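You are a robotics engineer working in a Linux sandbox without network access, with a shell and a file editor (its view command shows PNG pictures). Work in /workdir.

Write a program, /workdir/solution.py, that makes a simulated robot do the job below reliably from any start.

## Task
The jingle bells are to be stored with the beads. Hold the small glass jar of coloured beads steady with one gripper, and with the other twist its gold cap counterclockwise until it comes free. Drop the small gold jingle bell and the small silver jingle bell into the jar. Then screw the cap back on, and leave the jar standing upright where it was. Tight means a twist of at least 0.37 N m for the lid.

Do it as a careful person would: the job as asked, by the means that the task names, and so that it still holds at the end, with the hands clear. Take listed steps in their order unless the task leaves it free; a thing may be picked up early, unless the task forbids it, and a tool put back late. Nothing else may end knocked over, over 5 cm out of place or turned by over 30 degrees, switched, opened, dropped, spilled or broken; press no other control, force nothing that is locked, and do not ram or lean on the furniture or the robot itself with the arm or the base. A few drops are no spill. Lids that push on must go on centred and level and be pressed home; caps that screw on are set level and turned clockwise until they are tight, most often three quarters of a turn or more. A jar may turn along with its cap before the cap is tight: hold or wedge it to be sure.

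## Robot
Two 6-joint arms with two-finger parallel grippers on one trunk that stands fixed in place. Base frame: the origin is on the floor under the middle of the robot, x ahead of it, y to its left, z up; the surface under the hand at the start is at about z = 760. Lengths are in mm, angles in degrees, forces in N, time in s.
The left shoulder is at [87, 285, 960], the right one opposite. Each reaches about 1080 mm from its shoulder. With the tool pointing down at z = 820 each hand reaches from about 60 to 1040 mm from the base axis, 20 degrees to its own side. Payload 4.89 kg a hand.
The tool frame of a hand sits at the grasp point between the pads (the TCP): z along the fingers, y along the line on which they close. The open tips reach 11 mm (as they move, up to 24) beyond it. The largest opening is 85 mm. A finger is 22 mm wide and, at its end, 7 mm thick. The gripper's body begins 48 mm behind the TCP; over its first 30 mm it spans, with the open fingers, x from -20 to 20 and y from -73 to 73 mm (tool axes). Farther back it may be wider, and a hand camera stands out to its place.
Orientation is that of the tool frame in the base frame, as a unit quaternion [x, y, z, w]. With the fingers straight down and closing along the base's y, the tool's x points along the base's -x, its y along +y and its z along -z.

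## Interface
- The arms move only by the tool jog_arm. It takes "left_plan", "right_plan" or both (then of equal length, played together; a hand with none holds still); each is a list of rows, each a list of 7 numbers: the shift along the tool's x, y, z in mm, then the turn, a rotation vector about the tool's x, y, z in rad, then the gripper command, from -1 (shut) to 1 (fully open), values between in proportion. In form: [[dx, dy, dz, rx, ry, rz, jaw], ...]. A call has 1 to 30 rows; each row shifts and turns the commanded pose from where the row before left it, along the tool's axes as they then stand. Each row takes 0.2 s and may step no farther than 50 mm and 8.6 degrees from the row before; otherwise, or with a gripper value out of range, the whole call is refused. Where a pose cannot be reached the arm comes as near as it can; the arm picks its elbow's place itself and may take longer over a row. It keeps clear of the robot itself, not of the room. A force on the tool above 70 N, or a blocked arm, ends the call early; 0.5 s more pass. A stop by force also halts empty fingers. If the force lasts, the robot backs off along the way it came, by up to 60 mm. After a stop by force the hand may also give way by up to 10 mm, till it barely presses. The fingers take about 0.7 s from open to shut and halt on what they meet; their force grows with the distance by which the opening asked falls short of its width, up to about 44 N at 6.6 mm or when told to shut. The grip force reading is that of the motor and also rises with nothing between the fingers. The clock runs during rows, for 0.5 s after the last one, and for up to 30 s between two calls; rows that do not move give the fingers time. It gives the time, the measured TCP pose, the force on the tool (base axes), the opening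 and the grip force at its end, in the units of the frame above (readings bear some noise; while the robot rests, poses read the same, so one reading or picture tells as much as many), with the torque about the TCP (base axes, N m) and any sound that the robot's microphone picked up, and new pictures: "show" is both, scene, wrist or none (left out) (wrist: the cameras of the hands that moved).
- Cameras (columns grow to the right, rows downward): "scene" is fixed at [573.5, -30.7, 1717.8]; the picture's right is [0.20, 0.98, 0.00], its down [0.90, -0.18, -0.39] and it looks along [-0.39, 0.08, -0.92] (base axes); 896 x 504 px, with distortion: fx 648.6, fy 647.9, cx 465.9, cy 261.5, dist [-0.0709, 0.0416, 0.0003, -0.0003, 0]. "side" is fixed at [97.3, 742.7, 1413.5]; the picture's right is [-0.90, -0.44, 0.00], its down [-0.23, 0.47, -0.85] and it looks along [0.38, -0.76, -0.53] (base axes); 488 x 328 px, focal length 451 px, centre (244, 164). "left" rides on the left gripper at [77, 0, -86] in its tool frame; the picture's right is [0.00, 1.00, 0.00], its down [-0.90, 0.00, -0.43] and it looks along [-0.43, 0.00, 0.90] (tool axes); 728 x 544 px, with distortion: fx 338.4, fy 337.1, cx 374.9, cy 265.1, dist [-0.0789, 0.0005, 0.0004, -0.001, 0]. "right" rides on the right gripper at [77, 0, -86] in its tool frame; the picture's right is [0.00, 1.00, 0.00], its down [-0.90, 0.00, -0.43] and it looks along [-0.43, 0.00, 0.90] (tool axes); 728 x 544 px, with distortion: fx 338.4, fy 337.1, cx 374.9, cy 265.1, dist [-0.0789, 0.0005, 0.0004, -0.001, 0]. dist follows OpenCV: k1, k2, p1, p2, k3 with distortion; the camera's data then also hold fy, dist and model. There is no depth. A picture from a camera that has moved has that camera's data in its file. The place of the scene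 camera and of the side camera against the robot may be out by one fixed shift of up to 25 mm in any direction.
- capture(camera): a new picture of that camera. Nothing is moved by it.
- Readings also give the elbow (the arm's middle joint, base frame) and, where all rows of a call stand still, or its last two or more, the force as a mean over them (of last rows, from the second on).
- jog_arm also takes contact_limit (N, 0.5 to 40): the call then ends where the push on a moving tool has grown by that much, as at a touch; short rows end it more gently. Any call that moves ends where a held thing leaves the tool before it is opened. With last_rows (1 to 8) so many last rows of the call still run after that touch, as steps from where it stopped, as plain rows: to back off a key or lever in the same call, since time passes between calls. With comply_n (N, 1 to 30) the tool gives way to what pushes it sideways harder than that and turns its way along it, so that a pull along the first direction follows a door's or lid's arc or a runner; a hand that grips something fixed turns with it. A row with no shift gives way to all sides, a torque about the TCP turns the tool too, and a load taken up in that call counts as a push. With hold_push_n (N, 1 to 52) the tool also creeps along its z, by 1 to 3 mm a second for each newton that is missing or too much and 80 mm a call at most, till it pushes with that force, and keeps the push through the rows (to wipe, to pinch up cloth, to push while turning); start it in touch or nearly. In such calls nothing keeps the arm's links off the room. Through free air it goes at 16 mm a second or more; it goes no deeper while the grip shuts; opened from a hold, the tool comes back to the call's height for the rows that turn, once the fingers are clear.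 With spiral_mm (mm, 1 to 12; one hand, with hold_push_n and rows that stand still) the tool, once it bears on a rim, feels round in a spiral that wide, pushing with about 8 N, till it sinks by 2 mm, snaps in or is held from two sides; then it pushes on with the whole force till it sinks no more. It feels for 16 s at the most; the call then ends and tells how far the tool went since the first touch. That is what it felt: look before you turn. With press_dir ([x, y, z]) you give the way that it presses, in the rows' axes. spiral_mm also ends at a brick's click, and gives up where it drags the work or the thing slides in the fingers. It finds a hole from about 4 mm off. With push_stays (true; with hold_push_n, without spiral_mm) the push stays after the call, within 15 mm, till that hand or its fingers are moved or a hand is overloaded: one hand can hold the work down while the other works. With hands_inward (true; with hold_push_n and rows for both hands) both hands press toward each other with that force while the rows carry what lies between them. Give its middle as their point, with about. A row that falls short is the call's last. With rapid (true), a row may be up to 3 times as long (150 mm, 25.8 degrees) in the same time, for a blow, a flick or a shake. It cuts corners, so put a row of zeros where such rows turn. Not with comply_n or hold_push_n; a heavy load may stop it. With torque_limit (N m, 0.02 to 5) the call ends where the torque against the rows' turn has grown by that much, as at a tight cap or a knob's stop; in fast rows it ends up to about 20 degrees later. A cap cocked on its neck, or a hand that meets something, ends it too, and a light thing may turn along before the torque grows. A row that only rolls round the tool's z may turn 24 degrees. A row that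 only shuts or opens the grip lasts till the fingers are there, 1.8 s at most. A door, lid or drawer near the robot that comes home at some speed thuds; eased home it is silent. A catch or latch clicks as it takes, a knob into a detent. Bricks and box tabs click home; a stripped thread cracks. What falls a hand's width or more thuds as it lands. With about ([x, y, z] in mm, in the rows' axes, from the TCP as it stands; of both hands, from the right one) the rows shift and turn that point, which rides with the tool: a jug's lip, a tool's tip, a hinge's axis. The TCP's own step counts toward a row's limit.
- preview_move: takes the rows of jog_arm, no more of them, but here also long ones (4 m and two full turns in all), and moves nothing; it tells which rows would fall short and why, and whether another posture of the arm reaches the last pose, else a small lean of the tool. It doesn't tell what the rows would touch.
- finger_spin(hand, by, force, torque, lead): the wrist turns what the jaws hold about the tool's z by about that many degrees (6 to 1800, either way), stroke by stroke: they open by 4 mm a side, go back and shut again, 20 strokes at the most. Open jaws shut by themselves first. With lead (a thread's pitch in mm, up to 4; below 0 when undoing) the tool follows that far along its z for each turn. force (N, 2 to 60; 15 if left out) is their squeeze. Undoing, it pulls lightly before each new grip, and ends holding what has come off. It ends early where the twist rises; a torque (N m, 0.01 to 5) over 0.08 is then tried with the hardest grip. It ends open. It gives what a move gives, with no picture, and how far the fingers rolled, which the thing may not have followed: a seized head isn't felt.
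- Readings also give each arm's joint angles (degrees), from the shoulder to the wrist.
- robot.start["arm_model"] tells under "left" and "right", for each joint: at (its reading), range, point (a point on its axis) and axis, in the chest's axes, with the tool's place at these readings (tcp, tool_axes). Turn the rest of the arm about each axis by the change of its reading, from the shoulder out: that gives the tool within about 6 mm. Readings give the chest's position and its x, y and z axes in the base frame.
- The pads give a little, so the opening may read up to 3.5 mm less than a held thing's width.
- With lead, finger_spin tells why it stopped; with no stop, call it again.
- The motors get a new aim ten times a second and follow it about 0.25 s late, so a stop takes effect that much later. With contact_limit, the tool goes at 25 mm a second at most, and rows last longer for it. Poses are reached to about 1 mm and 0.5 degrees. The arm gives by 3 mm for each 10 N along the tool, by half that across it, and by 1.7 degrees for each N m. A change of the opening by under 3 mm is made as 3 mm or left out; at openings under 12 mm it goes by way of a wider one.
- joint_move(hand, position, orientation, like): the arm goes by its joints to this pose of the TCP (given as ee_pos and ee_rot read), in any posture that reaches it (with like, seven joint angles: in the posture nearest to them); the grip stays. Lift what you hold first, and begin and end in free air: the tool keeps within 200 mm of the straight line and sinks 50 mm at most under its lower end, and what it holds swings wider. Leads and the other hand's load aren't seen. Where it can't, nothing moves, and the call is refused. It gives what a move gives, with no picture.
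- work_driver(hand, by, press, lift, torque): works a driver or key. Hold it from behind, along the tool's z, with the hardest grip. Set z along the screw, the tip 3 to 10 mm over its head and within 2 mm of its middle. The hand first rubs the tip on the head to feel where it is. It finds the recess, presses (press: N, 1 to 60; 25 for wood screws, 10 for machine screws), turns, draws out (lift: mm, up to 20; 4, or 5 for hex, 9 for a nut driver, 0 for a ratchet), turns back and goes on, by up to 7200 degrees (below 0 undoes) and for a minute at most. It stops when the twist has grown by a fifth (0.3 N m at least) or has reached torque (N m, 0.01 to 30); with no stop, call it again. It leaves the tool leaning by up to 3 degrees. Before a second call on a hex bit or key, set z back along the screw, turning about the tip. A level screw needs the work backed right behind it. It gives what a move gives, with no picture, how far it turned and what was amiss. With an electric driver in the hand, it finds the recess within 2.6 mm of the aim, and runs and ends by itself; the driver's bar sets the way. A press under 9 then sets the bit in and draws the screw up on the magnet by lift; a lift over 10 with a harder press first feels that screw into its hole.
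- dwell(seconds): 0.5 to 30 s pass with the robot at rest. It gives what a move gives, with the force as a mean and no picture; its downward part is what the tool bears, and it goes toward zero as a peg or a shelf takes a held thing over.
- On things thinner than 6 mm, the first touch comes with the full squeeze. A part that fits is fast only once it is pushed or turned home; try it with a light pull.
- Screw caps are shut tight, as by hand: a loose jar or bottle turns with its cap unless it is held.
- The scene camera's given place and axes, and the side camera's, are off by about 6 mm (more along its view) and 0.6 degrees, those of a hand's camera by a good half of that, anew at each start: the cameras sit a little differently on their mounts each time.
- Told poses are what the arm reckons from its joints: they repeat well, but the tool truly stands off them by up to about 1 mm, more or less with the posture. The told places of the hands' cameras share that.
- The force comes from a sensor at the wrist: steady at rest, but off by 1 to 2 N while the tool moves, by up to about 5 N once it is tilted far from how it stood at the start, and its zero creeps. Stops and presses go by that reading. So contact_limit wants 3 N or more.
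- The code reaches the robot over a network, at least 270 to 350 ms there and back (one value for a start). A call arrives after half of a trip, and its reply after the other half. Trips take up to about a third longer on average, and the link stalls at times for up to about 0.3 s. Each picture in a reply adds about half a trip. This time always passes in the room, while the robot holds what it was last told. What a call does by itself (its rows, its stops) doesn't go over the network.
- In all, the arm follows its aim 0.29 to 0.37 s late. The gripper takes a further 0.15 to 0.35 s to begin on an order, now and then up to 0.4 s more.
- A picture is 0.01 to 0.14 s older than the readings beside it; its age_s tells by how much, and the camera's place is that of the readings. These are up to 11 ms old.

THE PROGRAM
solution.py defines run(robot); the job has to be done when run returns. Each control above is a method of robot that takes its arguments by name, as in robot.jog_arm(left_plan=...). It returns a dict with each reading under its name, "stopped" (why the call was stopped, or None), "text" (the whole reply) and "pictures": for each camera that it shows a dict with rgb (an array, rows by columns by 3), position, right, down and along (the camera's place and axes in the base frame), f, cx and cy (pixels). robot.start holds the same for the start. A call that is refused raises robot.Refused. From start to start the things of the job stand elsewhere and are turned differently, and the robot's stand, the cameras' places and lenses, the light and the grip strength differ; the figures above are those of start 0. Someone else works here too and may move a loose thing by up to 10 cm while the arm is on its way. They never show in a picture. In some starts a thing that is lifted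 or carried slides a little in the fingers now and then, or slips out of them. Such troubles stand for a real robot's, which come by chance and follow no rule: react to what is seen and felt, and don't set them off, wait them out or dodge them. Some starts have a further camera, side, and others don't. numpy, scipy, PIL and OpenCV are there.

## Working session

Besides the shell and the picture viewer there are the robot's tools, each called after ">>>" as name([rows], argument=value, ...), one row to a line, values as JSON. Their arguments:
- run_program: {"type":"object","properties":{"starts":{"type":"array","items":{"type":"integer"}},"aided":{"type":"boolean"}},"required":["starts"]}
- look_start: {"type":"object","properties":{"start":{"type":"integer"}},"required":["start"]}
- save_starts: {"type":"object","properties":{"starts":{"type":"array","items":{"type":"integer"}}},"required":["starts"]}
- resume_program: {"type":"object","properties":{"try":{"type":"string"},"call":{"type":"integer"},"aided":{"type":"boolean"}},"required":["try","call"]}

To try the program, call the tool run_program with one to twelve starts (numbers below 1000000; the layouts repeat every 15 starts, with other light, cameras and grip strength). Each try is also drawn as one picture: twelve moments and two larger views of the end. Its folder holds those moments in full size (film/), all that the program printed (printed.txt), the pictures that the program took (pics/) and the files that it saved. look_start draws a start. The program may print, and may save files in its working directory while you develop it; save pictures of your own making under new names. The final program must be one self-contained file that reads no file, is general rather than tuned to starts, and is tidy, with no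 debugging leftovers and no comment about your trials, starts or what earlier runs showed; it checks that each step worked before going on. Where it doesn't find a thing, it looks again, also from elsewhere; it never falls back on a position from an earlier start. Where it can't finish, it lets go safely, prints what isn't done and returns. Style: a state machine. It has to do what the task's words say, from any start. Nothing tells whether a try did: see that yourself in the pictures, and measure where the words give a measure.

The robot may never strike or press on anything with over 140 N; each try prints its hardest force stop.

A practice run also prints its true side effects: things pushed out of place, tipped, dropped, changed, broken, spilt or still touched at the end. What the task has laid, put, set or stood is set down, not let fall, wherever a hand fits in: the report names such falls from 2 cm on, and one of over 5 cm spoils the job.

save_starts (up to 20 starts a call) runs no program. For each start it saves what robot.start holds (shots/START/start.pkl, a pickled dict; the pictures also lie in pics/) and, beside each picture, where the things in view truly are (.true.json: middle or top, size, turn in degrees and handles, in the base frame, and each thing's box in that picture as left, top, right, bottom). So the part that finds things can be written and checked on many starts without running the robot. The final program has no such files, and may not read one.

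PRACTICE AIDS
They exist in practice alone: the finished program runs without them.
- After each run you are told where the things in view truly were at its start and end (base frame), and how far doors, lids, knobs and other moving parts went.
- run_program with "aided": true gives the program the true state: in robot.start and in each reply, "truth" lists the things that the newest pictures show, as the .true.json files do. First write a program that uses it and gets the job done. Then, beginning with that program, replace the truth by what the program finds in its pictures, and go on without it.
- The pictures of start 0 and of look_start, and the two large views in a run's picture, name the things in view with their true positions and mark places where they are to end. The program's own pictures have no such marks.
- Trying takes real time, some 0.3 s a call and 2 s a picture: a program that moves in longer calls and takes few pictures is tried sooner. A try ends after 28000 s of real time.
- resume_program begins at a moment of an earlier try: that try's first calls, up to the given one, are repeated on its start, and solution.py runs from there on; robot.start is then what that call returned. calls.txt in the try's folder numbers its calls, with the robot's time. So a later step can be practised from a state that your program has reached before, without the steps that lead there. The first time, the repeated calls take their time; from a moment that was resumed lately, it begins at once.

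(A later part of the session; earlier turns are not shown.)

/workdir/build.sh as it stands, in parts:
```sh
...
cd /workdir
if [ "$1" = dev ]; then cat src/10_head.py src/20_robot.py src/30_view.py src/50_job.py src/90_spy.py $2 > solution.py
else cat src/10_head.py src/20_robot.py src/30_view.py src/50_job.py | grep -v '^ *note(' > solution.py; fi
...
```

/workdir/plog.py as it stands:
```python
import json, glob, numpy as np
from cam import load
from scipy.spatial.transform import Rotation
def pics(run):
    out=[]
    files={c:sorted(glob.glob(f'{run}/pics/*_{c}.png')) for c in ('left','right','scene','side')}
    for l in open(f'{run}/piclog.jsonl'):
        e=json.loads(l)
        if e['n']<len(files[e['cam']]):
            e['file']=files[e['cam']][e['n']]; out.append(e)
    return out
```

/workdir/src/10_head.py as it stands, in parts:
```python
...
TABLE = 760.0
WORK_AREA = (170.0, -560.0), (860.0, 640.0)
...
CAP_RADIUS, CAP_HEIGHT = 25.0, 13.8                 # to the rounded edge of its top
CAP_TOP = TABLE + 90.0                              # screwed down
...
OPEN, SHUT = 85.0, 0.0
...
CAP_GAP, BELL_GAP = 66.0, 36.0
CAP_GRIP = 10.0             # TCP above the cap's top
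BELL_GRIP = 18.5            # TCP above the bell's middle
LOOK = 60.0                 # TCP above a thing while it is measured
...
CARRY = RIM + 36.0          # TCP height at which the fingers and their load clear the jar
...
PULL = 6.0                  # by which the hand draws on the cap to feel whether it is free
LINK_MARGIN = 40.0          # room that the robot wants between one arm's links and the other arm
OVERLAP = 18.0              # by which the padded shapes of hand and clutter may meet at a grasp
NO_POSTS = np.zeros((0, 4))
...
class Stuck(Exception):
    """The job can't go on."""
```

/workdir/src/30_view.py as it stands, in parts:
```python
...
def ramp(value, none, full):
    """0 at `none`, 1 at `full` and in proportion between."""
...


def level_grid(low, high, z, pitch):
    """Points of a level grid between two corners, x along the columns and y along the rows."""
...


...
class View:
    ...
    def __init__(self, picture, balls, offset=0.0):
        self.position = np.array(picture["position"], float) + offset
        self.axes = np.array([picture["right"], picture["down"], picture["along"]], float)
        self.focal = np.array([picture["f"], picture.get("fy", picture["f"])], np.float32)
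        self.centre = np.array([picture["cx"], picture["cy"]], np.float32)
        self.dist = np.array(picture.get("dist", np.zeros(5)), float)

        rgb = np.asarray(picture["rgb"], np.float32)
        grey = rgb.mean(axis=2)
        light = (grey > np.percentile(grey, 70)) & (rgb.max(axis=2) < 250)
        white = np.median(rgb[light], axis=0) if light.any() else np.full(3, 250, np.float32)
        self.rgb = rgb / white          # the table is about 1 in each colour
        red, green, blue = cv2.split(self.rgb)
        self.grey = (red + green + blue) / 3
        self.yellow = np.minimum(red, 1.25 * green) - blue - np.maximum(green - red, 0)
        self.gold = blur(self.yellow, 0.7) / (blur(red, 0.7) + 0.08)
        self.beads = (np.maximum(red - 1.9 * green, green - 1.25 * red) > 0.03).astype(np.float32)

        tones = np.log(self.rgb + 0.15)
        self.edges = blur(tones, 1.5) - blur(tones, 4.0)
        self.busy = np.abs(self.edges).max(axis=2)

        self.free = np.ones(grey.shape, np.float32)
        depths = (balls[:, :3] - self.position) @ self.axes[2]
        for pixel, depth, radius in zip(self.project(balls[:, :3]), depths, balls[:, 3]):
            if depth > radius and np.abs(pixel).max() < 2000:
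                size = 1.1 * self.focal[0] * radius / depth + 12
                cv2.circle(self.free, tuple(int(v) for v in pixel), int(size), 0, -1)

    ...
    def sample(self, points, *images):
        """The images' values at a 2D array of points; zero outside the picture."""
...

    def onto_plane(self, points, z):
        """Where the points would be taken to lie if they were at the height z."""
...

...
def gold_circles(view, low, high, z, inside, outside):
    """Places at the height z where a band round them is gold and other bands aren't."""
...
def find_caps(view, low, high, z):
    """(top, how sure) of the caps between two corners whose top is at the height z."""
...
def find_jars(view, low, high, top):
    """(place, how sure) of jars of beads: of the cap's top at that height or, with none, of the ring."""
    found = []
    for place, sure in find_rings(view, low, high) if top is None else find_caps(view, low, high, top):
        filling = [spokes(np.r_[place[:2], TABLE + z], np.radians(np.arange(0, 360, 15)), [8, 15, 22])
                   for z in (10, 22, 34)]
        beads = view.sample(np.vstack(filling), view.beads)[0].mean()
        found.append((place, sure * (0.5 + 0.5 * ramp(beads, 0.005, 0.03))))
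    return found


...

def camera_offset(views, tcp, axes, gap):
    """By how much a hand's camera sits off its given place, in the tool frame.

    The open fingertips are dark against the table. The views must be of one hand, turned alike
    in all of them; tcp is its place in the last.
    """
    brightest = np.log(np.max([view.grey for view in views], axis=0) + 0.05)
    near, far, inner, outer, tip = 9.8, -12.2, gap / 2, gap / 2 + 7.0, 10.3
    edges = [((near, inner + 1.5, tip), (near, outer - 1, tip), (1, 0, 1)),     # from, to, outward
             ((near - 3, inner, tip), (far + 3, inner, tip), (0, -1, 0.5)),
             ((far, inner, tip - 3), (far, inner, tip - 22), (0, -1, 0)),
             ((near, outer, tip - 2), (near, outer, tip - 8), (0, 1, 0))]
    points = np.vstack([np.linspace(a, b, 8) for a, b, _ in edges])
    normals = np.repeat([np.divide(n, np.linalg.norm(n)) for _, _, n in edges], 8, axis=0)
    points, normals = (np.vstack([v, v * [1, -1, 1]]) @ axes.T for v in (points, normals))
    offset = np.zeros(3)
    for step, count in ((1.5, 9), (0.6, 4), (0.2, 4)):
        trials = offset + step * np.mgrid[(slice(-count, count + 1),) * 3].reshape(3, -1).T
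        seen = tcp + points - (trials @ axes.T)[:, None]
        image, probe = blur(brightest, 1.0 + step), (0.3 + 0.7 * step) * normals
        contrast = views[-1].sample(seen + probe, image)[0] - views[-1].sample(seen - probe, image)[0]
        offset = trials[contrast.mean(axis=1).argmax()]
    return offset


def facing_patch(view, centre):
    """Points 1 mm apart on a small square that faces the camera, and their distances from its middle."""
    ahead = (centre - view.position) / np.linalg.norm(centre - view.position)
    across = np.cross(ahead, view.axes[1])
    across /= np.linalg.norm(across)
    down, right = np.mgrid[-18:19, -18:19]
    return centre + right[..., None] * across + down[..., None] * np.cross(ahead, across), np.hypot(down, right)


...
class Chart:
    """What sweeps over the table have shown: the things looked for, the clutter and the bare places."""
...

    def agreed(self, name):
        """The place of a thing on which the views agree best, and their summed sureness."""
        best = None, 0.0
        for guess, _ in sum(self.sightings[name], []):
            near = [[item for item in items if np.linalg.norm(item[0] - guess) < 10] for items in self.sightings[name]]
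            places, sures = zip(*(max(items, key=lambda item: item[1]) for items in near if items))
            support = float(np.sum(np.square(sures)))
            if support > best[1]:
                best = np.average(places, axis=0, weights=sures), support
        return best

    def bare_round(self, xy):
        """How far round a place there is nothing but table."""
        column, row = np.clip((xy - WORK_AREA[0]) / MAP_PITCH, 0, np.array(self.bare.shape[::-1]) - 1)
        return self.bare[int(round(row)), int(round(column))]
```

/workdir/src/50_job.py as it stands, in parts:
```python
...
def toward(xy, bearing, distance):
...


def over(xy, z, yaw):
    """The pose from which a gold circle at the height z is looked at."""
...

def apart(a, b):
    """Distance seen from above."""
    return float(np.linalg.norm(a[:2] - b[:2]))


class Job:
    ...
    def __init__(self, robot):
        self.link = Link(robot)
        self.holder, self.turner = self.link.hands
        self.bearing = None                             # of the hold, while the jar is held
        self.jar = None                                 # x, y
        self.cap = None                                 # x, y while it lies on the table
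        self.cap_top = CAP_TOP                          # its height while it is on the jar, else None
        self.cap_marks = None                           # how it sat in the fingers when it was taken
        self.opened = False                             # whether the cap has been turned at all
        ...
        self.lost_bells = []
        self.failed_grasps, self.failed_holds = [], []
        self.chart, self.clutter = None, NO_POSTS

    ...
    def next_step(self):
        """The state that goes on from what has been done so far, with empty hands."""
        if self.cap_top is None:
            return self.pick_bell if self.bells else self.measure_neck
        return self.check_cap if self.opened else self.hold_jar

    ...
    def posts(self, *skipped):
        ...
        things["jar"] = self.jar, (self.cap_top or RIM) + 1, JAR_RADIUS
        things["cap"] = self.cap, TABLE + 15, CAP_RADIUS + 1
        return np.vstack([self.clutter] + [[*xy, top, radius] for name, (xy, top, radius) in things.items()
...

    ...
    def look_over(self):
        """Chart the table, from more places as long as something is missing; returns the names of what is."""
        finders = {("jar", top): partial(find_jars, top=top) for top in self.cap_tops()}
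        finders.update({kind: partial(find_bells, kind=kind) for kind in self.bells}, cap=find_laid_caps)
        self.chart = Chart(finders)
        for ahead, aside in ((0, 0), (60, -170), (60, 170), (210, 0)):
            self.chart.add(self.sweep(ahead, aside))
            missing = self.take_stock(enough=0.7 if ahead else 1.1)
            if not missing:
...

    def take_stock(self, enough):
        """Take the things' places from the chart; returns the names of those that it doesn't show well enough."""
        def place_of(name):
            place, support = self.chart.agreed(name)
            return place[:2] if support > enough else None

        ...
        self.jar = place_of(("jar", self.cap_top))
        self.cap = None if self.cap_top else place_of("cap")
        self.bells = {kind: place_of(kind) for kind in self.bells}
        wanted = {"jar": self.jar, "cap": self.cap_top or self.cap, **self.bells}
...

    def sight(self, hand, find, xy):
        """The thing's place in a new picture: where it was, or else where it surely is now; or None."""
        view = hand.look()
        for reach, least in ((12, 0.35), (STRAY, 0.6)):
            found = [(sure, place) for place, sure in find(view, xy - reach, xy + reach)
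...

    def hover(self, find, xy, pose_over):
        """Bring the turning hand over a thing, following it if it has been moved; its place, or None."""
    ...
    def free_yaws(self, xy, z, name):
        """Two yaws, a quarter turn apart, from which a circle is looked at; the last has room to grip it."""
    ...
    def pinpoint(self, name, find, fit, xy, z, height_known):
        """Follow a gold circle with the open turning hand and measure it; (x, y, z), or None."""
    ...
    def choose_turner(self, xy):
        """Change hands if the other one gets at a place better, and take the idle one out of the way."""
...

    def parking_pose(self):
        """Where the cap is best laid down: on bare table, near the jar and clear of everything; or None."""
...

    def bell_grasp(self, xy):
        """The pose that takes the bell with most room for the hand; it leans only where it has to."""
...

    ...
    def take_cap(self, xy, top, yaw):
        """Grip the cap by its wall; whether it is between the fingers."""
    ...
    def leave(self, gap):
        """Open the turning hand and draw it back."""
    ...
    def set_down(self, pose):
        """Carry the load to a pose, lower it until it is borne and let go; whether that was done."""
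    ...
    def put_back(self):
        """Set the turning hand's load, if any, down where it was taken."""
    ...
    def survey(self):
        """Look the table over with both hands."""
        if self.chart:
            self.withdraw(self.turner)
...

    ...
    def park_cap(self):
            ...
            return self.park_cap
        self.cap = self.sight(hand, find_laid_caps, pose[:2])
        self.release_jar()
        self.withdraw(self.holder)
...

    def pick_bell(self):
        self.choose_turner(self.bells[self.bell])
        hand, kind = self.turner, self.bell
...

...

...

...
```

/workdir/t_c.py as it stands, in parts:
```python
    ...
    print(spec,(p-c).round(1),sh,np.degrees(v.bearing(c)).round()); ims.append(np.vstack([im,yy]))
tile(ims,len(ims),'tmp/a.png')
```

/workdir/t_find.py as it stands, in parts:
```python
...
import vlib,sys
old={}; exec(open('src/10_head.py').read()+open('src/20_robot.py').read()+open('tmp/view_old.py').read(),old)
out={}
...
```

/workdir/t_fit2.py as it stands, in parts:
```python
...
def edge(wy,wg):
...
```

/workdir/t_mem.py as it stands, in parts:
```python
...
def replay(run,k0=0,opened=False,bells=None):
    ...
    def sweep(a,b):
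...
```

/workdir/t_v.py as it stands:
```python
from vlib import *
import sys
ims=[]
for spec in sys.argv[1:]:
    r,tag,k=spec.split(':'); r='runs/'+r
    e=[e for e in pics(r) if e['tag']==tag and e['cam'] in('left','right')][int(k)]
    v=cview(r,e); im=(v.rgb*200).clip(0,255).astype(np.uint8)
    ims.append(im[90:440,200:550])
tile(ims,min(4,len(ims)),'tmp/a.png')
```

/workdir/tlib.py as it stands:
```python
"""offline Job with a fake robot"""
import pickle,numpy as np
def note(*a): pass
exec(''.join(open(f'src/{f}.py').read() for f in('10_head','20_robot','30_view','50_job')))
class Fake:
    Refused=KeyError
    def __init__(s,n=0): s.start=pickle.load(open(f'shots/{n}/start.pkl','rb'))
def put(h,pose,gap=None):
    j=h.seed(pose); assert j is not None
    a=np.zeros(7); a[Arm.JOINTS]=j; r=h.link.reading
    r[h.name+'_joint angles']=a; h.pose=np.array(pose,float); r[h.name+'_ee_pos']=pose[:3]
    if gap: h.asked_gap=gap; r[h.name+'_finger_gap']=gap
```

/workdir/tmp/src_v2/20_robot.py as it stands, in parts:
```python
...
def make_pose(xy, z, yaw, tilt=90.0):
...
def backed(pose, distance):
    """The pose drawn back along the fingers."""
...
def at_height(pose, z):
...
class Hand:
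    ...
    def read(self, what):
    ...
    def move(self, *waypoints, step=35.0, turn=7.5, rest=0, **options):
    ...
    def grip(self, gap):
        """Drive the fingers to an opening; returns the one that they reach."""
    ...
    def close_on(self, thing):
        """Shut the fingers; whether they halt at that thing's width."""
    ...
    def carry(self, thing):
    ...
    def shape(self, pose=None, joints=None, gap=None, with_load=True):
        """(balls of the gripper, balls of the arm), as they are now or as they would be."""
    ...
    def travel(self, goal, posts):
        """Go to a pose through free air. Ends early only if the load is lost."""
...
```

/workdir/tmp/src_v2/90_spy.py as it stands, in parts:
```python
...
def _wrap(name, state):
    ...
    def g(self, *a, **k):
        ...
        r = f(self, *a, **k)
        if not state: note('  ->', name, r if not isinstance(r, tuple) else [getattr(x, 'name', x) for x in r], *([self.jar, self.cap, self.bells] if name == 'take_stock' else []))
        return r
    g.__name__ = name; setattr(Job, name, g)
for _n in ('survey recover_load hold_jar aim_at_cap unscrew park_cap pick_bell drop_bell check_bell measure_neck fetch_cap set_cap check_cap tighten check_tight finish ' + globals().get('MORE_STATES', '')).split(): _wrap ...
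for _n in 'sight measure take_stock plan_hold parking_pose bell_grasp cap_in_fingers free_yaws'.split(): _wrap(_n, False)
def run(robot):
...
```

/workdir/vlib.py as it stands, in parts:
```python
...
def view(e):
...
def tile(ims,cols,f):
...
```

```bash
cd /workdir; cat > t_x.py <<'E'
from t_mem import *
from vlib import tile
ims=[]
for r,c in (('runs/015_start60',(783,-184)),('runs/010_start27',(228,-148))):
    job=replay(r); views=sum(job.sweep(0,0),[]); c=np.r_[c,CAP_TOP]
    for v in views:
        F=[(p.round(),round(s,2)) for p,s in find_jars(v,*WORK_AREA,CAP_TOP) if apart(p,c)<25]
        print(F,[round(s,2) for p,s in find_caps(v,*WORK_AREA,CAP_TOP) if apart(p,c)<25])
        g=level_grid(c[:2]-80,c[:2]+80,c[2],1.0); ims.append((v.sample(g,v.rgb)[0]*200).clip(0,255))
tile(ims,8,'tmp/a.png')
E
python3 t_x.py
```

```text
[(array([ 782., -187.,  850.]), 0.86)] [0.86]
[(array([ 784., -181.,  850.]), 0.65)] [0.72]
[] []
[] []
[] []
[] []
[] []
[] []
[] []
[] []
[] []
[(array([ 229., -139.,  850.]), 0.5)] [0.5]
[] []
[] []
[(array([ 228., -150.,  850.]), 1.0)] [1.0]
[(array([ 228., -150.,  850.]), 0.5)] [1.0]
```

View /workdir/tmp/a.png

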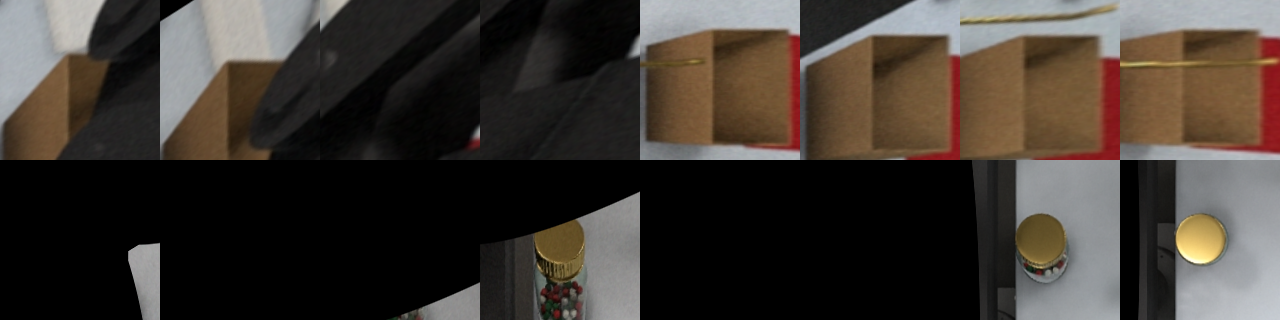

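```bash
cd /workdir; python3 - <<'E'
def rep(a,b):
    global s
    assert s.count(a)==1,(s.count(a),a)
    s=s.replace(a,b)
p='src/30_view.py'; s=open(p).read()
rep('''        self.beads = (np.maximum(red - 1.9 * green, green - 1.25 * red) > 0.03).astype(np.float32)
''','''        self.beads = (np.dstack([red - 1.9 * green, green - 1.25 * red]) > 0.03).astype(np.uint8)    # red, green
''')
rep('''        beads = view.sample(np.vstack(filling), view.beads)[0].mean()
        found.append((place, sure * (0.5 + 0.5 * ramp(beads, 0.005, 0.03))))
''','''        beads = view.sample(np.vstack(filling), view.beads)[0].mean(axis=(0, 1)).min()
        found.append((place, sure * (0.5 + 0.5 * ramp(beads, 0.0, 0.012))))
''')
open(p,'w').write(s)
p='src/50_job.py'; s=open(p).read()
rep('''((0, 0), (60, -170), (60, 170), (210, 0)):''','''((0, 0), (0, -170), (0, 170), (190, 0)):''')
rep('''enough=0.7 if ahead else 1.1)''','''enough=0.7 if ahead else 1.8)''')
open(p,'w').write(s)
E
(python3 t_sup.py 'runs/01[04]_start*' > tmp/s1.txt &) ; python3 t_sup.py 'runs/01[56]_start*' > tmp/s2.txt; sleep 3; cat tmp/s1.txt tmp/s2.txt | cut -d'|' -f1 | sed 's/_start/:/; s/jar//' | paste -sd' ' | fold -w 200;  python3 t_find.py | grep new
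```

```text
010:18  3.6 (2mm) / 0.2  010:23  3.8 (1mm) / 0.2  010:24  3.4 (1mm) / 0.2  010:27  1.2 (2mm) / 0.2  010:28  6.9 (1mm) / 0.2  010:29  4.7 (2mm) / 0.2  014:46  7.2 (3mm) / 0.2  014:47  4.1 (2mm) / 0.2  
014:49  5.1 (0mm) / 0.2  014:51  3.2 (2mm) / 0.2  014:52  6.6 (1mm) / 0.2  014:53  3.2 (1mm) / 0.2  014:54  3.4 (1mm) / 0.2  014:55  7.3 (2mm) / 0.2  014:56  6.0 (1mm) / 0.2  015:45  8.0 (1mm) / 0.2  
015:48  3.4 (2mm) / 0.2  015:50  3.2 (1mm) / 0.2  015:56  6.0 (1mm) / 0.2  015:57  2.0 (3mm) / 0.2  015:58  7.7 (2mm) / 0.2  015:59  4.6 (1mm) / 0.2  015:60  8.0 (1mm) / 0.3  015:62  3.6 (2mm) / 0.2  
015:65  3.2 (1mm) / 0.2  016:66  3.2 (2mm) / 0.2  016:67  6.6 (1mm) / 0.2  016:68  3.5 (1mm) / 0.2  016:69  3.7 (3mm) / 0.2  016:70  7.3 (1mm) / 0.2  016:71  5.7 (1mm) / 0.3  016:72  2.0 (2mm) / 0.2  
016:73  7.1 (1mm) / 0.2  016:74  4.7 (2mm) / 0.2  016:76  7.0 (2mm) / 0.2 
('check_cap', 'capped', 'new') 45 true pct0,5,50 [0.69 0.85 1.  ] false pct90,100 [0.16 0.22]
('drop_bell', 'open', 'new') 30 true pct0,5,50 [0.85 0.87 0.93] false pct90,100 [0.2  0.27]
('fetch_cap', 'laid', 'new') 48 true pct0,5,50 [1. 1. 1.] false pct90,100 [0.29 0.46]
('finish', 'capped', 'new') 15 true pct0,5,50 [0.89 0.95 1.  ] false pct90,100 [0.34 0.36]
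('hold_jar', 'capped', 'new') 120 true pct0,5,50 [0.42 0.5  1.  ] false pct90,100 [0.2  0.48]
('measure_neck', 'open', 'new') 48 true pct0,5,50 [0.82 0.87 0.93] false pct90,100 [0.14 0.2 ]
('park_cap', 'laid', 'new') 16 true pct0,5,50 [0.84 0.88 1.  ] false pct90,100 [0.11 0.23]
('survey', 'capped', 'new') 120 true pct0,5,50 [0.   0.   0.87] false pct90,100 [0.48 0.5 ]
('survey', 'no-laid', 'new') 120 true pct0,5,50 [0. 0. 0.] false pct90,100 [0.8  0.94]
('survey', 'no-open', 'new') 120 true pct0,5,50 [0. 0. 0.] false pct90,100 [0.22 0.44]
```

```bash
cd /workdir; sed -i 's/((12, 0.35), (STRAY, 0.6))/((12, 0.3), (STRAY, 0.6))/' src/50_job.py; cat > t_slide.py <<'E'
import sys,re,glob,numpy as np
for r in sorted(sum([glob.glob(a) for a in sys.argv[1:]],[])):
    st='';tcp=None;out={}
    for l in open(r+'/log.txt'):
        if l.startswith('== '): st=l[3:].strip(); key=st+str(sum(k.startswith(st) for k in out))
        m=re.match(r' #\d+ \d+s (\w) n\d+ \[(.*?)\].*gap ([\d.]+)',l)
        if m: tcp=np.array(eval(m[2])); gap=float(m[3])
        m=re.match(r'   MOVED (lid|jingle bell) \d .*-> \[(.*?)\] tilt (\d+)',l)
        if m and st in('park_cap','set_cap','drop_bell') and (m[1]=='lid' and 48<gap<52 or m[1]!='lid' and gap<20 and st=='drop_bell'):
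            d=np.array(eval(m[2]))-tcp
            if np.linalg.norm(d)<40: out.setdefault(key,[]).append(d)
    s=[(k,np.round(v).astype(int).tolist()) for k,v in out.items() if np.abs(np.array(v)-[0,0,-16]).max()>3.2]
    if s: print(r[5:],s)
E
python3 t_slide.py 'runs/01[0456]_start*'
```

```text
010_start28 [('drop_bell1', [[12, 0, -20], [12, 0, -21]])]
014_start52 [('drop_bell1', [[0, -2, -19], [0, 0, -19], [0, 0, -19]])]
015_start48 [('park_cap1', [[0, 0, -7], [0, 0, -8], [-1, 0, -7]])]
016_start76 [('park_cap1', [[0, 0, -19], [1, -1, -19], [1, 0, -19]])]
```

```bash
cd /workdir; awk '/== pick_bell/{n++} n==2' runs/010_start28/log.txt | sed -n 1,22p | cut -c1-120; awk '/== pick_bell/{n++} n==2' runs/014_start52/log.txt | sed -n 1,18p | cut -c1-120; python3 t_v.py 010_start28:drop_bell:1 010_start28:drop_bell:0 014_start52:drop_bell:1 016_start73:drop_bell:1
```

```text
== pick_bell
  -> bell_grasp [432.13, -174.82, 787.97, 180.0, 105.0]
 #78 168s r n14 [420.6, -175.5, 827.3] yaw 180.0 F [-0.2, -0.3, 1.5] T [0.05, 0.05, 0.0] gap 36.5 
  -> sight [426.92, -175.82]
  -> bell_grasp [422.13, -175.82, 787.97, 180.0, 105.0]
 #80 169s r n2 [410.9, -176.3, 827.2] yaw 180.0 F [0.2, -0.2, 1.0] T [0.05, 0.08, 0.0] gap 36.5 
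  -> sight [423.92, -173.82]
 #82 171s r n2 [411.8, -173.8, 812.8] yaw 180.0 F [-0.4, -0.2, 1.3] T [0.03, 0.01, 0.01] gap 36.5 
 #83 173s r n6 [418.7, -173.6, 786.7] yaw 180.0 F [-0.1, -0.2, 1.3] T [0.03, 0.04, 0.02] gap 36.5 
 #84 175s r n1 [418.6, -173.6, 786.9] yaw 180.0 F [-0.3, -0.3, 1.3] T [0.05, 0.02, 0.02] gap 14.0 
   MOVED jingle bell 1 [435.0, -176.0, 770.0] -> [436.0, -174.0, 770.0] tilt 1
 #85 177s r n3 [411.3, -173.8, 812.6] yaw 180.0 F [-0.1, -0.3, 0.8] T [0.05, 0.02, -0.01] gap 14.0 
   MOVED jingle bell 1 [436.0, -174.0, 770.0] -> [429.0, -174.0, 796.0] tilt 1
== drop_bell
 #86 183s r n27 [364.0, 99.8, 892.2] yaw 179.9 F [0.3, -0.3, 0.1] T [0.06, 0.04, 0.0] gap 14.0 
   MOVED jingle bell 1 [429.0, -174.0, 796.0] -> [376.0, 100.0, 872.0] tilt 16
  -> sight [353.42, 100.03]
 #88 186s r n6 [353.7, 99.9, 875.2] yaw 179.9 F [0.3, 0.0, 0.5] T [0.02, 0.05, 0.01] gap 14.0 
   MOVED jingle bell 1 [376.0, 100.0, 872.0] -> [366.0, 100.0, 854.0] tilt 16
 #89 187s r n1 [353.6, 100.0, 875.3] yaw 179.9 F [0.0, -0.2, 0.4] T [0.05, 0.0, 0.01] gap 36.5 
   MOVED jingle bell 0 [358.0, 111.0, 791.0] -> [357.0, 111.0, 791.0] tilt 101
   MOVED jingle bell 1 [366.0, 100.0, 854.0] -> [357.0, 88.0, 796.0] tilt 130
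== pick_bell
 #74 208s r n24 [400.7, -480.7, 1079.5] yaw 180.1 F [0.3, 0.2, 0.3] T [-0.04, 0.07, 0.0] gap 85.2 
  -> bell_grasp [245.69, -243.28, 787.97, 75.0, 105.0]
 #75 217s l n30 [248.0, -233.1, 828.7] yaw 75.0 F [0.3, -0.1, -0.3] T [0.01, 0.01, 0.05] gap 35.6 
  -> sight [245.74, -247.34]
 #77 221s l n9 [246.6, -242.8, 788.1] yaw 75.1 F [-0.2, -0.5, 0.1] T [0.06, -0.07, 0.04] gap 35.6 
 #78 224s l n1 [246.7, -242.8, 788.2] yaw 75.1 F [-0.2, -0.2, 0.0] T [0.02, -0.06, 0.05] gap 14.8 
 #79 226s l n3 [248.7, -236.0, 813.9] yaw 75.1 F [0.0, -0.7, -0.4] T [0.1, -0.02, 0.02] gap 14.8 
   MOVED jingle bell 1 [245.0, -248.0, 770.0] -> [247.0, -241.0, 796.0] tilt 0
== drop_bell
 #80 233s l n30 [370.7, 27.6, 965.0] yaw 117.8 F [0.0, 0.1, -0.2] T [-0.03, -0.03, 0.02] gap 14.8 
   MOVED jingle bell 1 [247.0, -241.0, 796.0] -> [371.0, 26.0, 946.0] tilt 11
 #81 238s l n13 [419.0, 133.1, 893.2] yaw 134.8 F [0.4, -0.2, 0.1] T [0.02, 0.07, 0.04] gap 14.8 
   MOVED jingle bell 1 [371.0, 26.0, 946.0] -> [419.0, 133.0, 874.0] tilt 15
  -> sight [411.78, 140.32]
 #83 241s l n6 [412.1, 139.8, 875.9] yaw 134.8 F [-0.1, -0.1, 0.0] T [0.01, -0.04, 0.02] gap 14.8 
   MOVED jingle bell 1 [419.0, 133.0, 874.0] -> [412.0, 140.0, 857.0] tilt 15
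 #84 243s l n1 [412.1, 139.8, 875.9] yaw 135.3 F [-0.1, -0.1, -0.3] T [0.03, -0.04, 0.01] gap 36.0 
```

View /workdir/tmp/a.png

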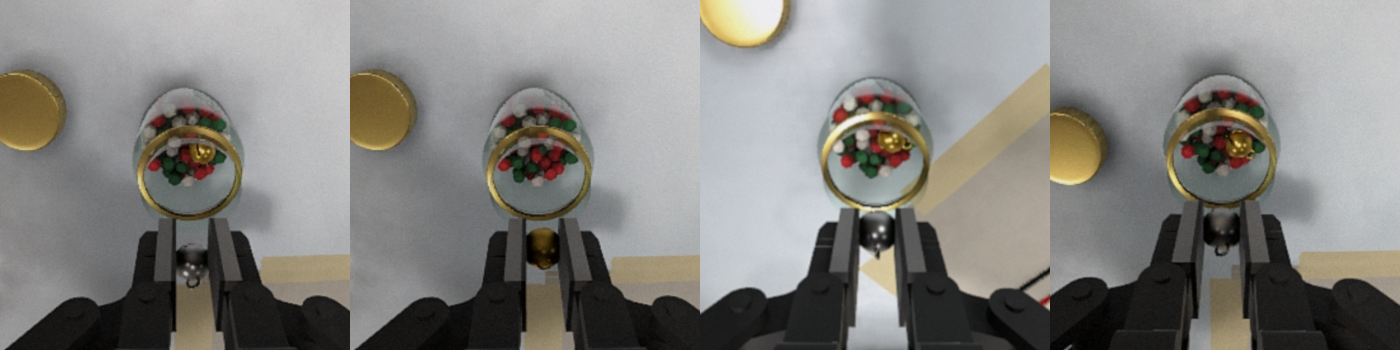

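```bash
cd /workdir; cp -r src tmp/src_v3; python3 - <<'E'
def rep(a,b):
    global s
    assert s.count(a)==1,(s.count(a),a)
    s=s.replace(a,b)
p='src/30_view.py'; s=open(p).read()
rep('''def camera_offset(views''','''def find_caps_on_edge(view, low, high, before):
    """(middle, how sure) of gold patches of a standing cap's size where an earlier chart shows bare table."""
    found = []
    for place in gold_circles(view, low, high, TABLE + CAP_RADIUS, (0, 16), [(34, 44)]):
        for _ in range(3):
            patch, distance = facing_patch(view, place, 36)
            gold = (view.sample(patch, view.gold)[0] > 0.3) & (distance < 36)
            place = view.onto_plane(patch[gold].mean(axis=0), place[2]) if gold.any() else place
        if before.bare_round(place[:2]) > 0:
            found.append((place, ramp(gold.sum(), 350, 550) * ramp(gold.sum(), 3000, 2400)))
    return found


def camera_offset(views''')
rep('''def facing_patch(view, centre):
    """Points 1 mm apart on a small square''','''def facing_patch(view, centre, half=18):
    """Points 1 mm apart on a square''')
rep("np.mgrid[-18:19, -18:19]","np.mgrid[-half:half + 1, -half:half + 1]")
open(p,'w').write(s)

p='src/10_head.py'; s=open(p).read()
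rep('''BELL_GRIP = ''','''TIP = 24.0                  # TCP above the tips of the shut fingers
BELL_GRIP = ''')
rep('''LINK_MARGIN =''','''FLIP_TILTS = 115.0, 25.0    # between which a fallen cap is given a quarter turn
FLAT, ON_EDGE = (7.0, 19.0), (25.5, 12.0)       # height of its middle, and how far beyond the TCP that is gripped
LINK_MARGIN =''')
open(p,'w').write(s)

p='src/50_job.py'; s=open(p).read()
rep('''def apart(a, b):''','''def at_middle(xy, posture, yaw, tilt=90.0):
    """The pose that has the cap between the pads where it lies flat or stands on its edge."""
    return backed(make_pose(xy, TABLE + posture[0], yaw, tilt), posture[1])


def apart(a, b):''')
rep('''        self.cap_top = CAP_TOP   ''','''        self.cap_posture = None                         # FLAT or ON_EDGE, unless it is known to lie right side up
        self.cap_top = CAP_TOP   ''')
rep("self.chart, self.clutter = None, NO_POSTS","self.charts, self.clutter = [], NO_POSTS")
rep('''        if self.cap_top is None:
            return self.pick_bell if''','''        if self.cap_top is None and self.cap_posture:
            return self.feel_cap if self.cap_posture == FLAT else self.grip_cap_on_edge
        if self.cap_top is None:
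            return self.pick_bell if''')
rep('''self.cap, TABLE + 15, CAP_RADIUS + 1''','''self.cap, TABLE + 2 * (self.cap_posture or FLAT)[0] + 1, CAP_RADIUS + 1''')
rep('''        finders.update({kind: partial(find_bells, kind=kind) for kind in self.bells}, cap=find_laid_caps)
        self.chart = Chart(finders)
''','''        finders.update({kind: partial(find_bells, kind=kind) for kind in self.bells})
        if self.opened:
            finders.update({FLAT: find_laid_caps, ON_EDGE: partial(find_caps_on_edge, before=self.charts[0])})
        self.charts.append(Chart(finders))
''')
s=s.replace('if self.chart:','if self.charts:').replace('self.chart.','self.charts[-1].')
rep('''        self.cap = None if self.cap_top else place_of("cap")
''','''        self.cap, self.cap_posture = None, None
        for posture in () if self.cap_top else (ON_EDGE, FLAT):
            if place_of(posture) is not None:
                self.cap, self.cap_posture = place_of(posture), posture
''')
i=s.index('    def parking_pose(self):'); j=s.index('    def bell_grasp(self')
s=s[:i]+'''    def free_places(self):
        """(merit, place) for the cap on bare table, near the jar and clear of everything."""
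        posts = self.posts()
        for distance in (105, 135, 170, 210):
            for xy in (toward(self.jar, bearing, distance) for bearing in range(0, 360, 20)):
                spare = (cdist([xy], posts[:, :2])[0] - posts[:, 3]).min() - CAP_RADIUS
                bare = self.charts[-1].bare_round(xy) - CAP_RADIUS
                if spare > 15 and bare > 25:
                    yield min(spare, 45) / 2 + min(bare, 55) / 4 - 0.08 * apart(xy, self.turner.pose), xy

    def parking_pose(self):
        """Where the cap is best laid down, or None."""
        hand, posts, other = self.turner, self.posts(), self.holder.shape()
        options = []
        for merit, xy in self.free_places():
            for turn in (0, np.copysign(45, 180 - hand.pose[3])):
                pose = make_pose(xy, TABLE + CAP_HEIGHT + CAP_GRIP, hand.pose[3] + turn)
                room = hand.room([backed(pose, 80), pose], posts, other, CAP_GAP)
                if room > 3:
                    options.append((merit + min(room, 25) - 0.04 * abs(turn), pose))
        return max(options, key=lambda option: option[0], default=(0, None))[1]

    def flipping_place(self):
        """A place and a yaw at which the hand has room to lean both ways with the cap."""
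        hand, posts, other = self.turner, self.posts(), self.holder.shape()
        for _, xy in sorted(self.free_places(), key=lambda option: -option[0]):
            for yaw in 180 + hand.side * np.array([60, 30, 90]):
                grasps = [at_middle(xy, FLAT, yaw, tilt) for tilt in FLIP_TILTS]
                if all(hand.room([at_height(backed(grasp, 50), CARRY), backed(grasp, 50), grasp], posts, other) > 12
                       for grasp in grasps):
                    return xy, yaw
        raise Stuck("there is no room to turn the cap over")

'''+s[j:]
rep('''        self.cap = self.sight(hand, find_laid_caps, pose[:2])
''','''        self.cap = self.sight(hand, find_laid_caps, pose[:2])
''')
rep('''    def pick_bell(self):
''','''    def feel_cap(self):
        """Feel with shut fingers whether a cap that was out of sight lies right side up; if not, take it."""
        self.choose_turner(self.cap)
        hand = self.turner
        top = self.pinpoint("cap", find_laid_caps, fit_cap, self.cap, TABLE + CAP_HEIGHT, height_known=True)
        if top is None:
            return self.survey
        self.cap, touch = top[:2], make_pose(top, top[2] + TIP, hand.pose[3])
        hand.grip(SHUT)
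        hand.move(backed(touch, 10), step=10)
        upright = hand.move(backed(touch, -8), step=1.5, contact_limit=4)
        hand.move(backed(touch, 20), step=10)
        hand.grip(CAP_GAP)
        if upright:
            self.cap_posture = None
            return self.next_step()
        if self.take_cap(self.cap, top[2], hand.pose[3]):
            return self.turn_cap_over
        self.leave(CAP_GAP)
        return self.survey

    def grip_cap_on_edge(self):
        """Take a standing cap by its wall; where the fingers square it by its faces first, again at right angles."""
        self.choose_turner(self.cap)
        hand = self.turner
        hand.asked_gap = OPEN
        yaws = self.free_yaws(self.cap, TABLE + CAP_RADIUS, "cap")
        seen = self.hover(partial(find_caps_on_edge, before=self.charts[0]), self.cap,
                          lambda xy: over(xy, TABLE, yaws[0]))
        for yaw in () if seen is None else yaws:
            self.cap, grasp = seen, at_middle(seen, ON_EDGE, yaw)
            hand.travel(at_height(grasp, CARRY), self.posts())
            if not hand.move(grasp, step=5, contact_limit=4) and hand.close_on("cap"):
                return self.turn_cap_over
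            self.leave(OPEN)
        return self.survey

    def turn_cap_over(self):
        """Carry the gripped cap to a free place and lay it on its other side by quarter turns."""
        hand, posture, self.cap = self.turner, self.cap_posture, None
        hand.carry("cap")
        xy, yaw = self.flipping_place()
        pose = at_middle(xy, posture, yaw)
        for goal in (ON_EDGE, FLAT, None) if posture == FLAT else (FLAT, None):
            if not self.set_down(pose):
                self.put_back()
                return self.survey
            self.cap, self.cap_posture = xy, posture
            if goal:
                grasp = at_middle(xy, posture, yaw, FLIP_TILTS[0])
                hand.travel(backed(grasp, 50), self.posts())
                if hand.move(grasp, step=5, contact_limit=6) or not hand.close_on("cap"):
                    self.leave(CAP_GAP)
                    return self.survey
                hand.carry("cap")
                pose = at_middle(xy, (goal[0], posture[1]), yaw, FLIP_TILTS[1])
                self.cap, posture = None, goal
        return self.feel_cap

    def pick_bell(self):
''')
open(p,'w').write(s)
p='src/90_spy.py'; s=open(p).read()
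rep("'survey recover_load hold_jar","'survey recover_load feel_cap grip_cap_on_edge turn_cap_over hold_jar")
rep("bell_grasp cap_in_fingers free_yaws","bell_grasp flipping_place")
rep("[self.jar, self.cap, self.bells]","[self.jar, self.cap, self.cap_posture, self.bells]")
open(p,'w').write(s)
E
awk 'length>120' src/[1-5]*.py
cat > t_x.py <<'E'
from t_mem import *
for r in ('runs/012_start6','runs/013_start6','runs/012_start2','runs/013_start2'):
    P=[e for e in pics(r) if e['tag']=='survey']; print(r,len(P))
    j0=replay(r); j0.look_over()
    for k0 in ([len(P)-32] if r=='runs/012_start6' else [8]):
        job=replay(r,k0,True,[]); job.charts=j0.charts[:1]
        try: print(job.look_over(),job.jar,job.cap,job.cap_posture)
        except IndexError: print('more')
        print(job.truth['lid'][0]['centre'],job.truth['lid'][0]['tilt'],[job.charts[-1].agreed(n) for n in(FLAT,ON_EDGE)])
        if job.cap is not None:
            job.cap=None; h=job.turner; put(h.other,h.other.rest); put(h,make_pose((350,0),CARRY,180),50); t=time.time(); print(job.flipping_place(),time.time()-t)
E
python3 t_x.py
```

```text
runs/012_start6 16
[] [282.44566242  95.94079508] None None
[283.0, 97.0, 844.0] 0 [(array([ 542.65479231, -223.95643839,  773.79998779]), 1.4123913328294282), (array([ 542.46616265, -299.67276411,  785.        ]), 3.0)]
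runs/013_start6 16
[] [282.85371637  96.19074837] [264.53497963 161.53382111] (7.0, 19.0)
[265.0, 163.0, 767.0] 180 [(array([264.53497963, 161.53382111, 773.79998779]), 2.0), (array([ 543.28314229, -300.80855687,  785.        ]), 2.0)]
(array([312.37390657, -71.22656965]), np.int64(120)) 0.09011292457580566
runs/012_start2 32
[] [305.53874072  46.34347149] [ 553.08377835 -123.00145862] (7.0, 19.0)
[554.0, -121.0, 767.0] 180 [(array([ 553.08377835, -123.00145862,  773.79998779]), 5.1268), (array([ 551.81426251, -126.64310071,  785.        ]), 3.9348694444444443)]
(array([ 390.53874072, -100.88084716]), np.int64(90)) 0.12492227554321289
runs/013_start2 24
[] [305.19250951  47.16561623] [375.50902883 -13.95467699] (7.0, 19.0)
[376.0, -12.0, 767.0] 0 [(array([375.50902883, -13.95467699, 773.79998779]), 7.9604), (array([ 3.72662233e+02, -5.14243917e-01,  7.85000000e+02]), 4.0)]
(array([ 334.71269971, -120.25170178]), np.int64(120)) 0.01077890396118164
```

```bash
cd /workdir; python3 - <<'E'
def rep(a,b):
    global s
    assert s.count(a)==1,(s.count(a),a)
    s=s.replace(a,b)
p='src/30_view.py'; s=open(p).read()
rep('''def find_caps_on_edge(view, low, high, before):
    """(middle, how sure) of gold patches of a standing cap's size where an earlier chart shows bare table."""''','''def find_caps_on_edge(view, low, high):
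    """(middle, how sure) of gold patches that have the size of a cap standing on its edge."""''')
rep('''        if before.bare_round(place[:2]) > 0:
            found.append''','''        found.append''')
i=s.index('    def agreed(self, name):'); j=s.index('    def bare_round(')
s=s[:i]+'''    def weigh(self, name, guess):
        """The mean of the sightings of a thing near a place, and their summed sureness."""
        near = [[item for item in items if np.linalg.norm(item[0] - guess) < 10] for items in self.sightings[name]]
        if not any(near):
            return guess, 0.0
        places, sures = zip(*(max(items, key=lambda item: item[1]) for items in near if items))
        return np.average(places, axis=0, weights=sures), float(np.sum(np.square(sures)))

    def agreed(self, name, before=None):
        """The place of a thing on which the views agree best, bar the look-alikes that an earlier chart shows."""
        options = [self.weigh(name, guess) for guess, _ in sum(self.sightings[name], [])
                   if before is None or before.weigh(name, guess)[1] < 1.05]
        return max(options, key=lambda option: option[1], default=(None, 0.0))

'''+s[j:]
open(p,'w').write(s)
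p='src/50_job.py'; s=open(p).read()
rep('''        finders.update({kind: partial(find_bells, kind=kind) for kind in self.bells})
        if self.opened:
            finders.update({FLAT: find_laid_caps, ON_EDGE: partial(find_caps_on_edge, before=self.charts[0])})
''','''        finders.update({kind: partial(find_bells, kind=kind) for kind in self.bells})
        finders.update({FLAT: find_laid_caps, ON_EDGE: find_caps_on_edge})
''')
rep('''        def place_of(name):
            place, support = self.charts[-1].agreed(name)
''','''        def place_of(name, before=None):
            place, support = self.charts[-1].agreed(name, before)
''')
rep('''        for posture in () if self.cap_top else (ON_EDGE, FLAT):
            if place_of(posture) is not None:
                self.cap, self.cap_posture = place_of(posture), posture
''','''        for posture in () if self.cap_top else (FLAT, ON_EDGE):
            if self.cap is None:
                self.cap, self.cap_posture = place_of(posture, before=self.charts[0]), posture
''')
rep('''        seen = self.hover(partial(find_caps_on_edge, before=self.charts[0]), self.cap,
                          lambda xy: over(xy, TABLE, yaws[0]))
''','''        seen = self.hover(find_caps_on_edge, self.cap, lambda xy: over(xy, TABLE, yaws[0]))
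''')
open(p,'w').write(s)
E
cat > t_x.py <<'E'
from t_mem import *
from vlib import tile
ims=[]
for r in ('runs/012_start6','runs/013_start6','runs/012_start2','runs/013_start2'):
    j0=replay(r); j0.look_over()
    job=replay(r,8,True,[]); job.charts=j0.charts[:1]
    try: print(job.look_over(),job.jar,job.cap,job.cap_posture)
    except IndexError: print('more')
    print('  ',job.truth['lid'][0]['centre'],job.truth['lid'][0]['tilt'],[job.charts[-1].agreed(n,job.charts[0]) for n in(FLAT,ON_EDGE)])
    if r=='runs/012_start6':
        job=replay(r,8,True,[]); V=sum(job.sweep(0,0),[])
        for c in (job.truth['lid'][0]['centre'],[542,-280,785]):
            c=np.array(c,float)
            for v in V:
                print([(p.round().tolist(),round(s,2)) for p,s in find_caps_on_edge(v,*WORK_AREA) if apart(p,c)<40][:1],end='')
                g=level_grid(c[:2]-80,c[:2]+80,c[2],1.0); ims.append((v.sample(g,v.rgb)[0]*200).clip(0,255))
            print()
tile(ims,8,'tmp/a.png')
E
python3 t_x.py
```

```text
[] [282.53026866  95.62734545] [576.1743434  383.82743572] (7.0, 19.0)
   [562.0, 361.0, 786.0] 90 [(array([576.1743434 , 383.82743572, 773.79998779]), 1.9220000000000002), (array([560.14782988, 360.49396112, 785.        ]), 5.0)]
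[([561.0, 361.0, 785.0], 1.0)][([561.0, 362.0, 785.0], 1.0)][][([559.0, 360.0, 785.0], 1.0)][][([561.0, 360.0, 785.0], 1.0)][([559.0, 359.0, 785.0], 1.0)][]
[([545.0, -300.0, 785.0], 1.0)][][([549.0, -299.0, 785.0], 1.0)][([518.0, -304.0, 785.0], 1.0)][][([519.0, -313.0, 785.0], 1.0)][][]
[] [282.85371637  96.19074837] [264.53497963 161.53382111] (7.0, 19.0)
   [265.0, 163.0, 767.0] 180 [(array([264.53497963, 161.53382111, 773.79998779]), 2.0), (array([264.33036812, 164.45633929, 785.        ]), 2.0)]
[] [305.53874072  46.34347149] [ 553.08377835 -123.00145862] (7.0, 19.0)
   [554.0, -121.0, 767.0] 180 [(array([ 553.08377835, -123.00145862,  773.79998779]), 5.1268), (array([ 551.81426251, -126.64310071,  785.        ]), 3.9348694444444443)]
[] [305.19250951  47.16561623] [375.50902883 -13.95467699] (7.0, 19.0)
   [376.0, -12.0, 767.0] 0 [(array([375.50902883, -13.95467699, 773.79998779]), 7.9604), (array([ 3.72662233e+02, -5.14243917e-01,  7.85000000e+02]), 4.0)]
```

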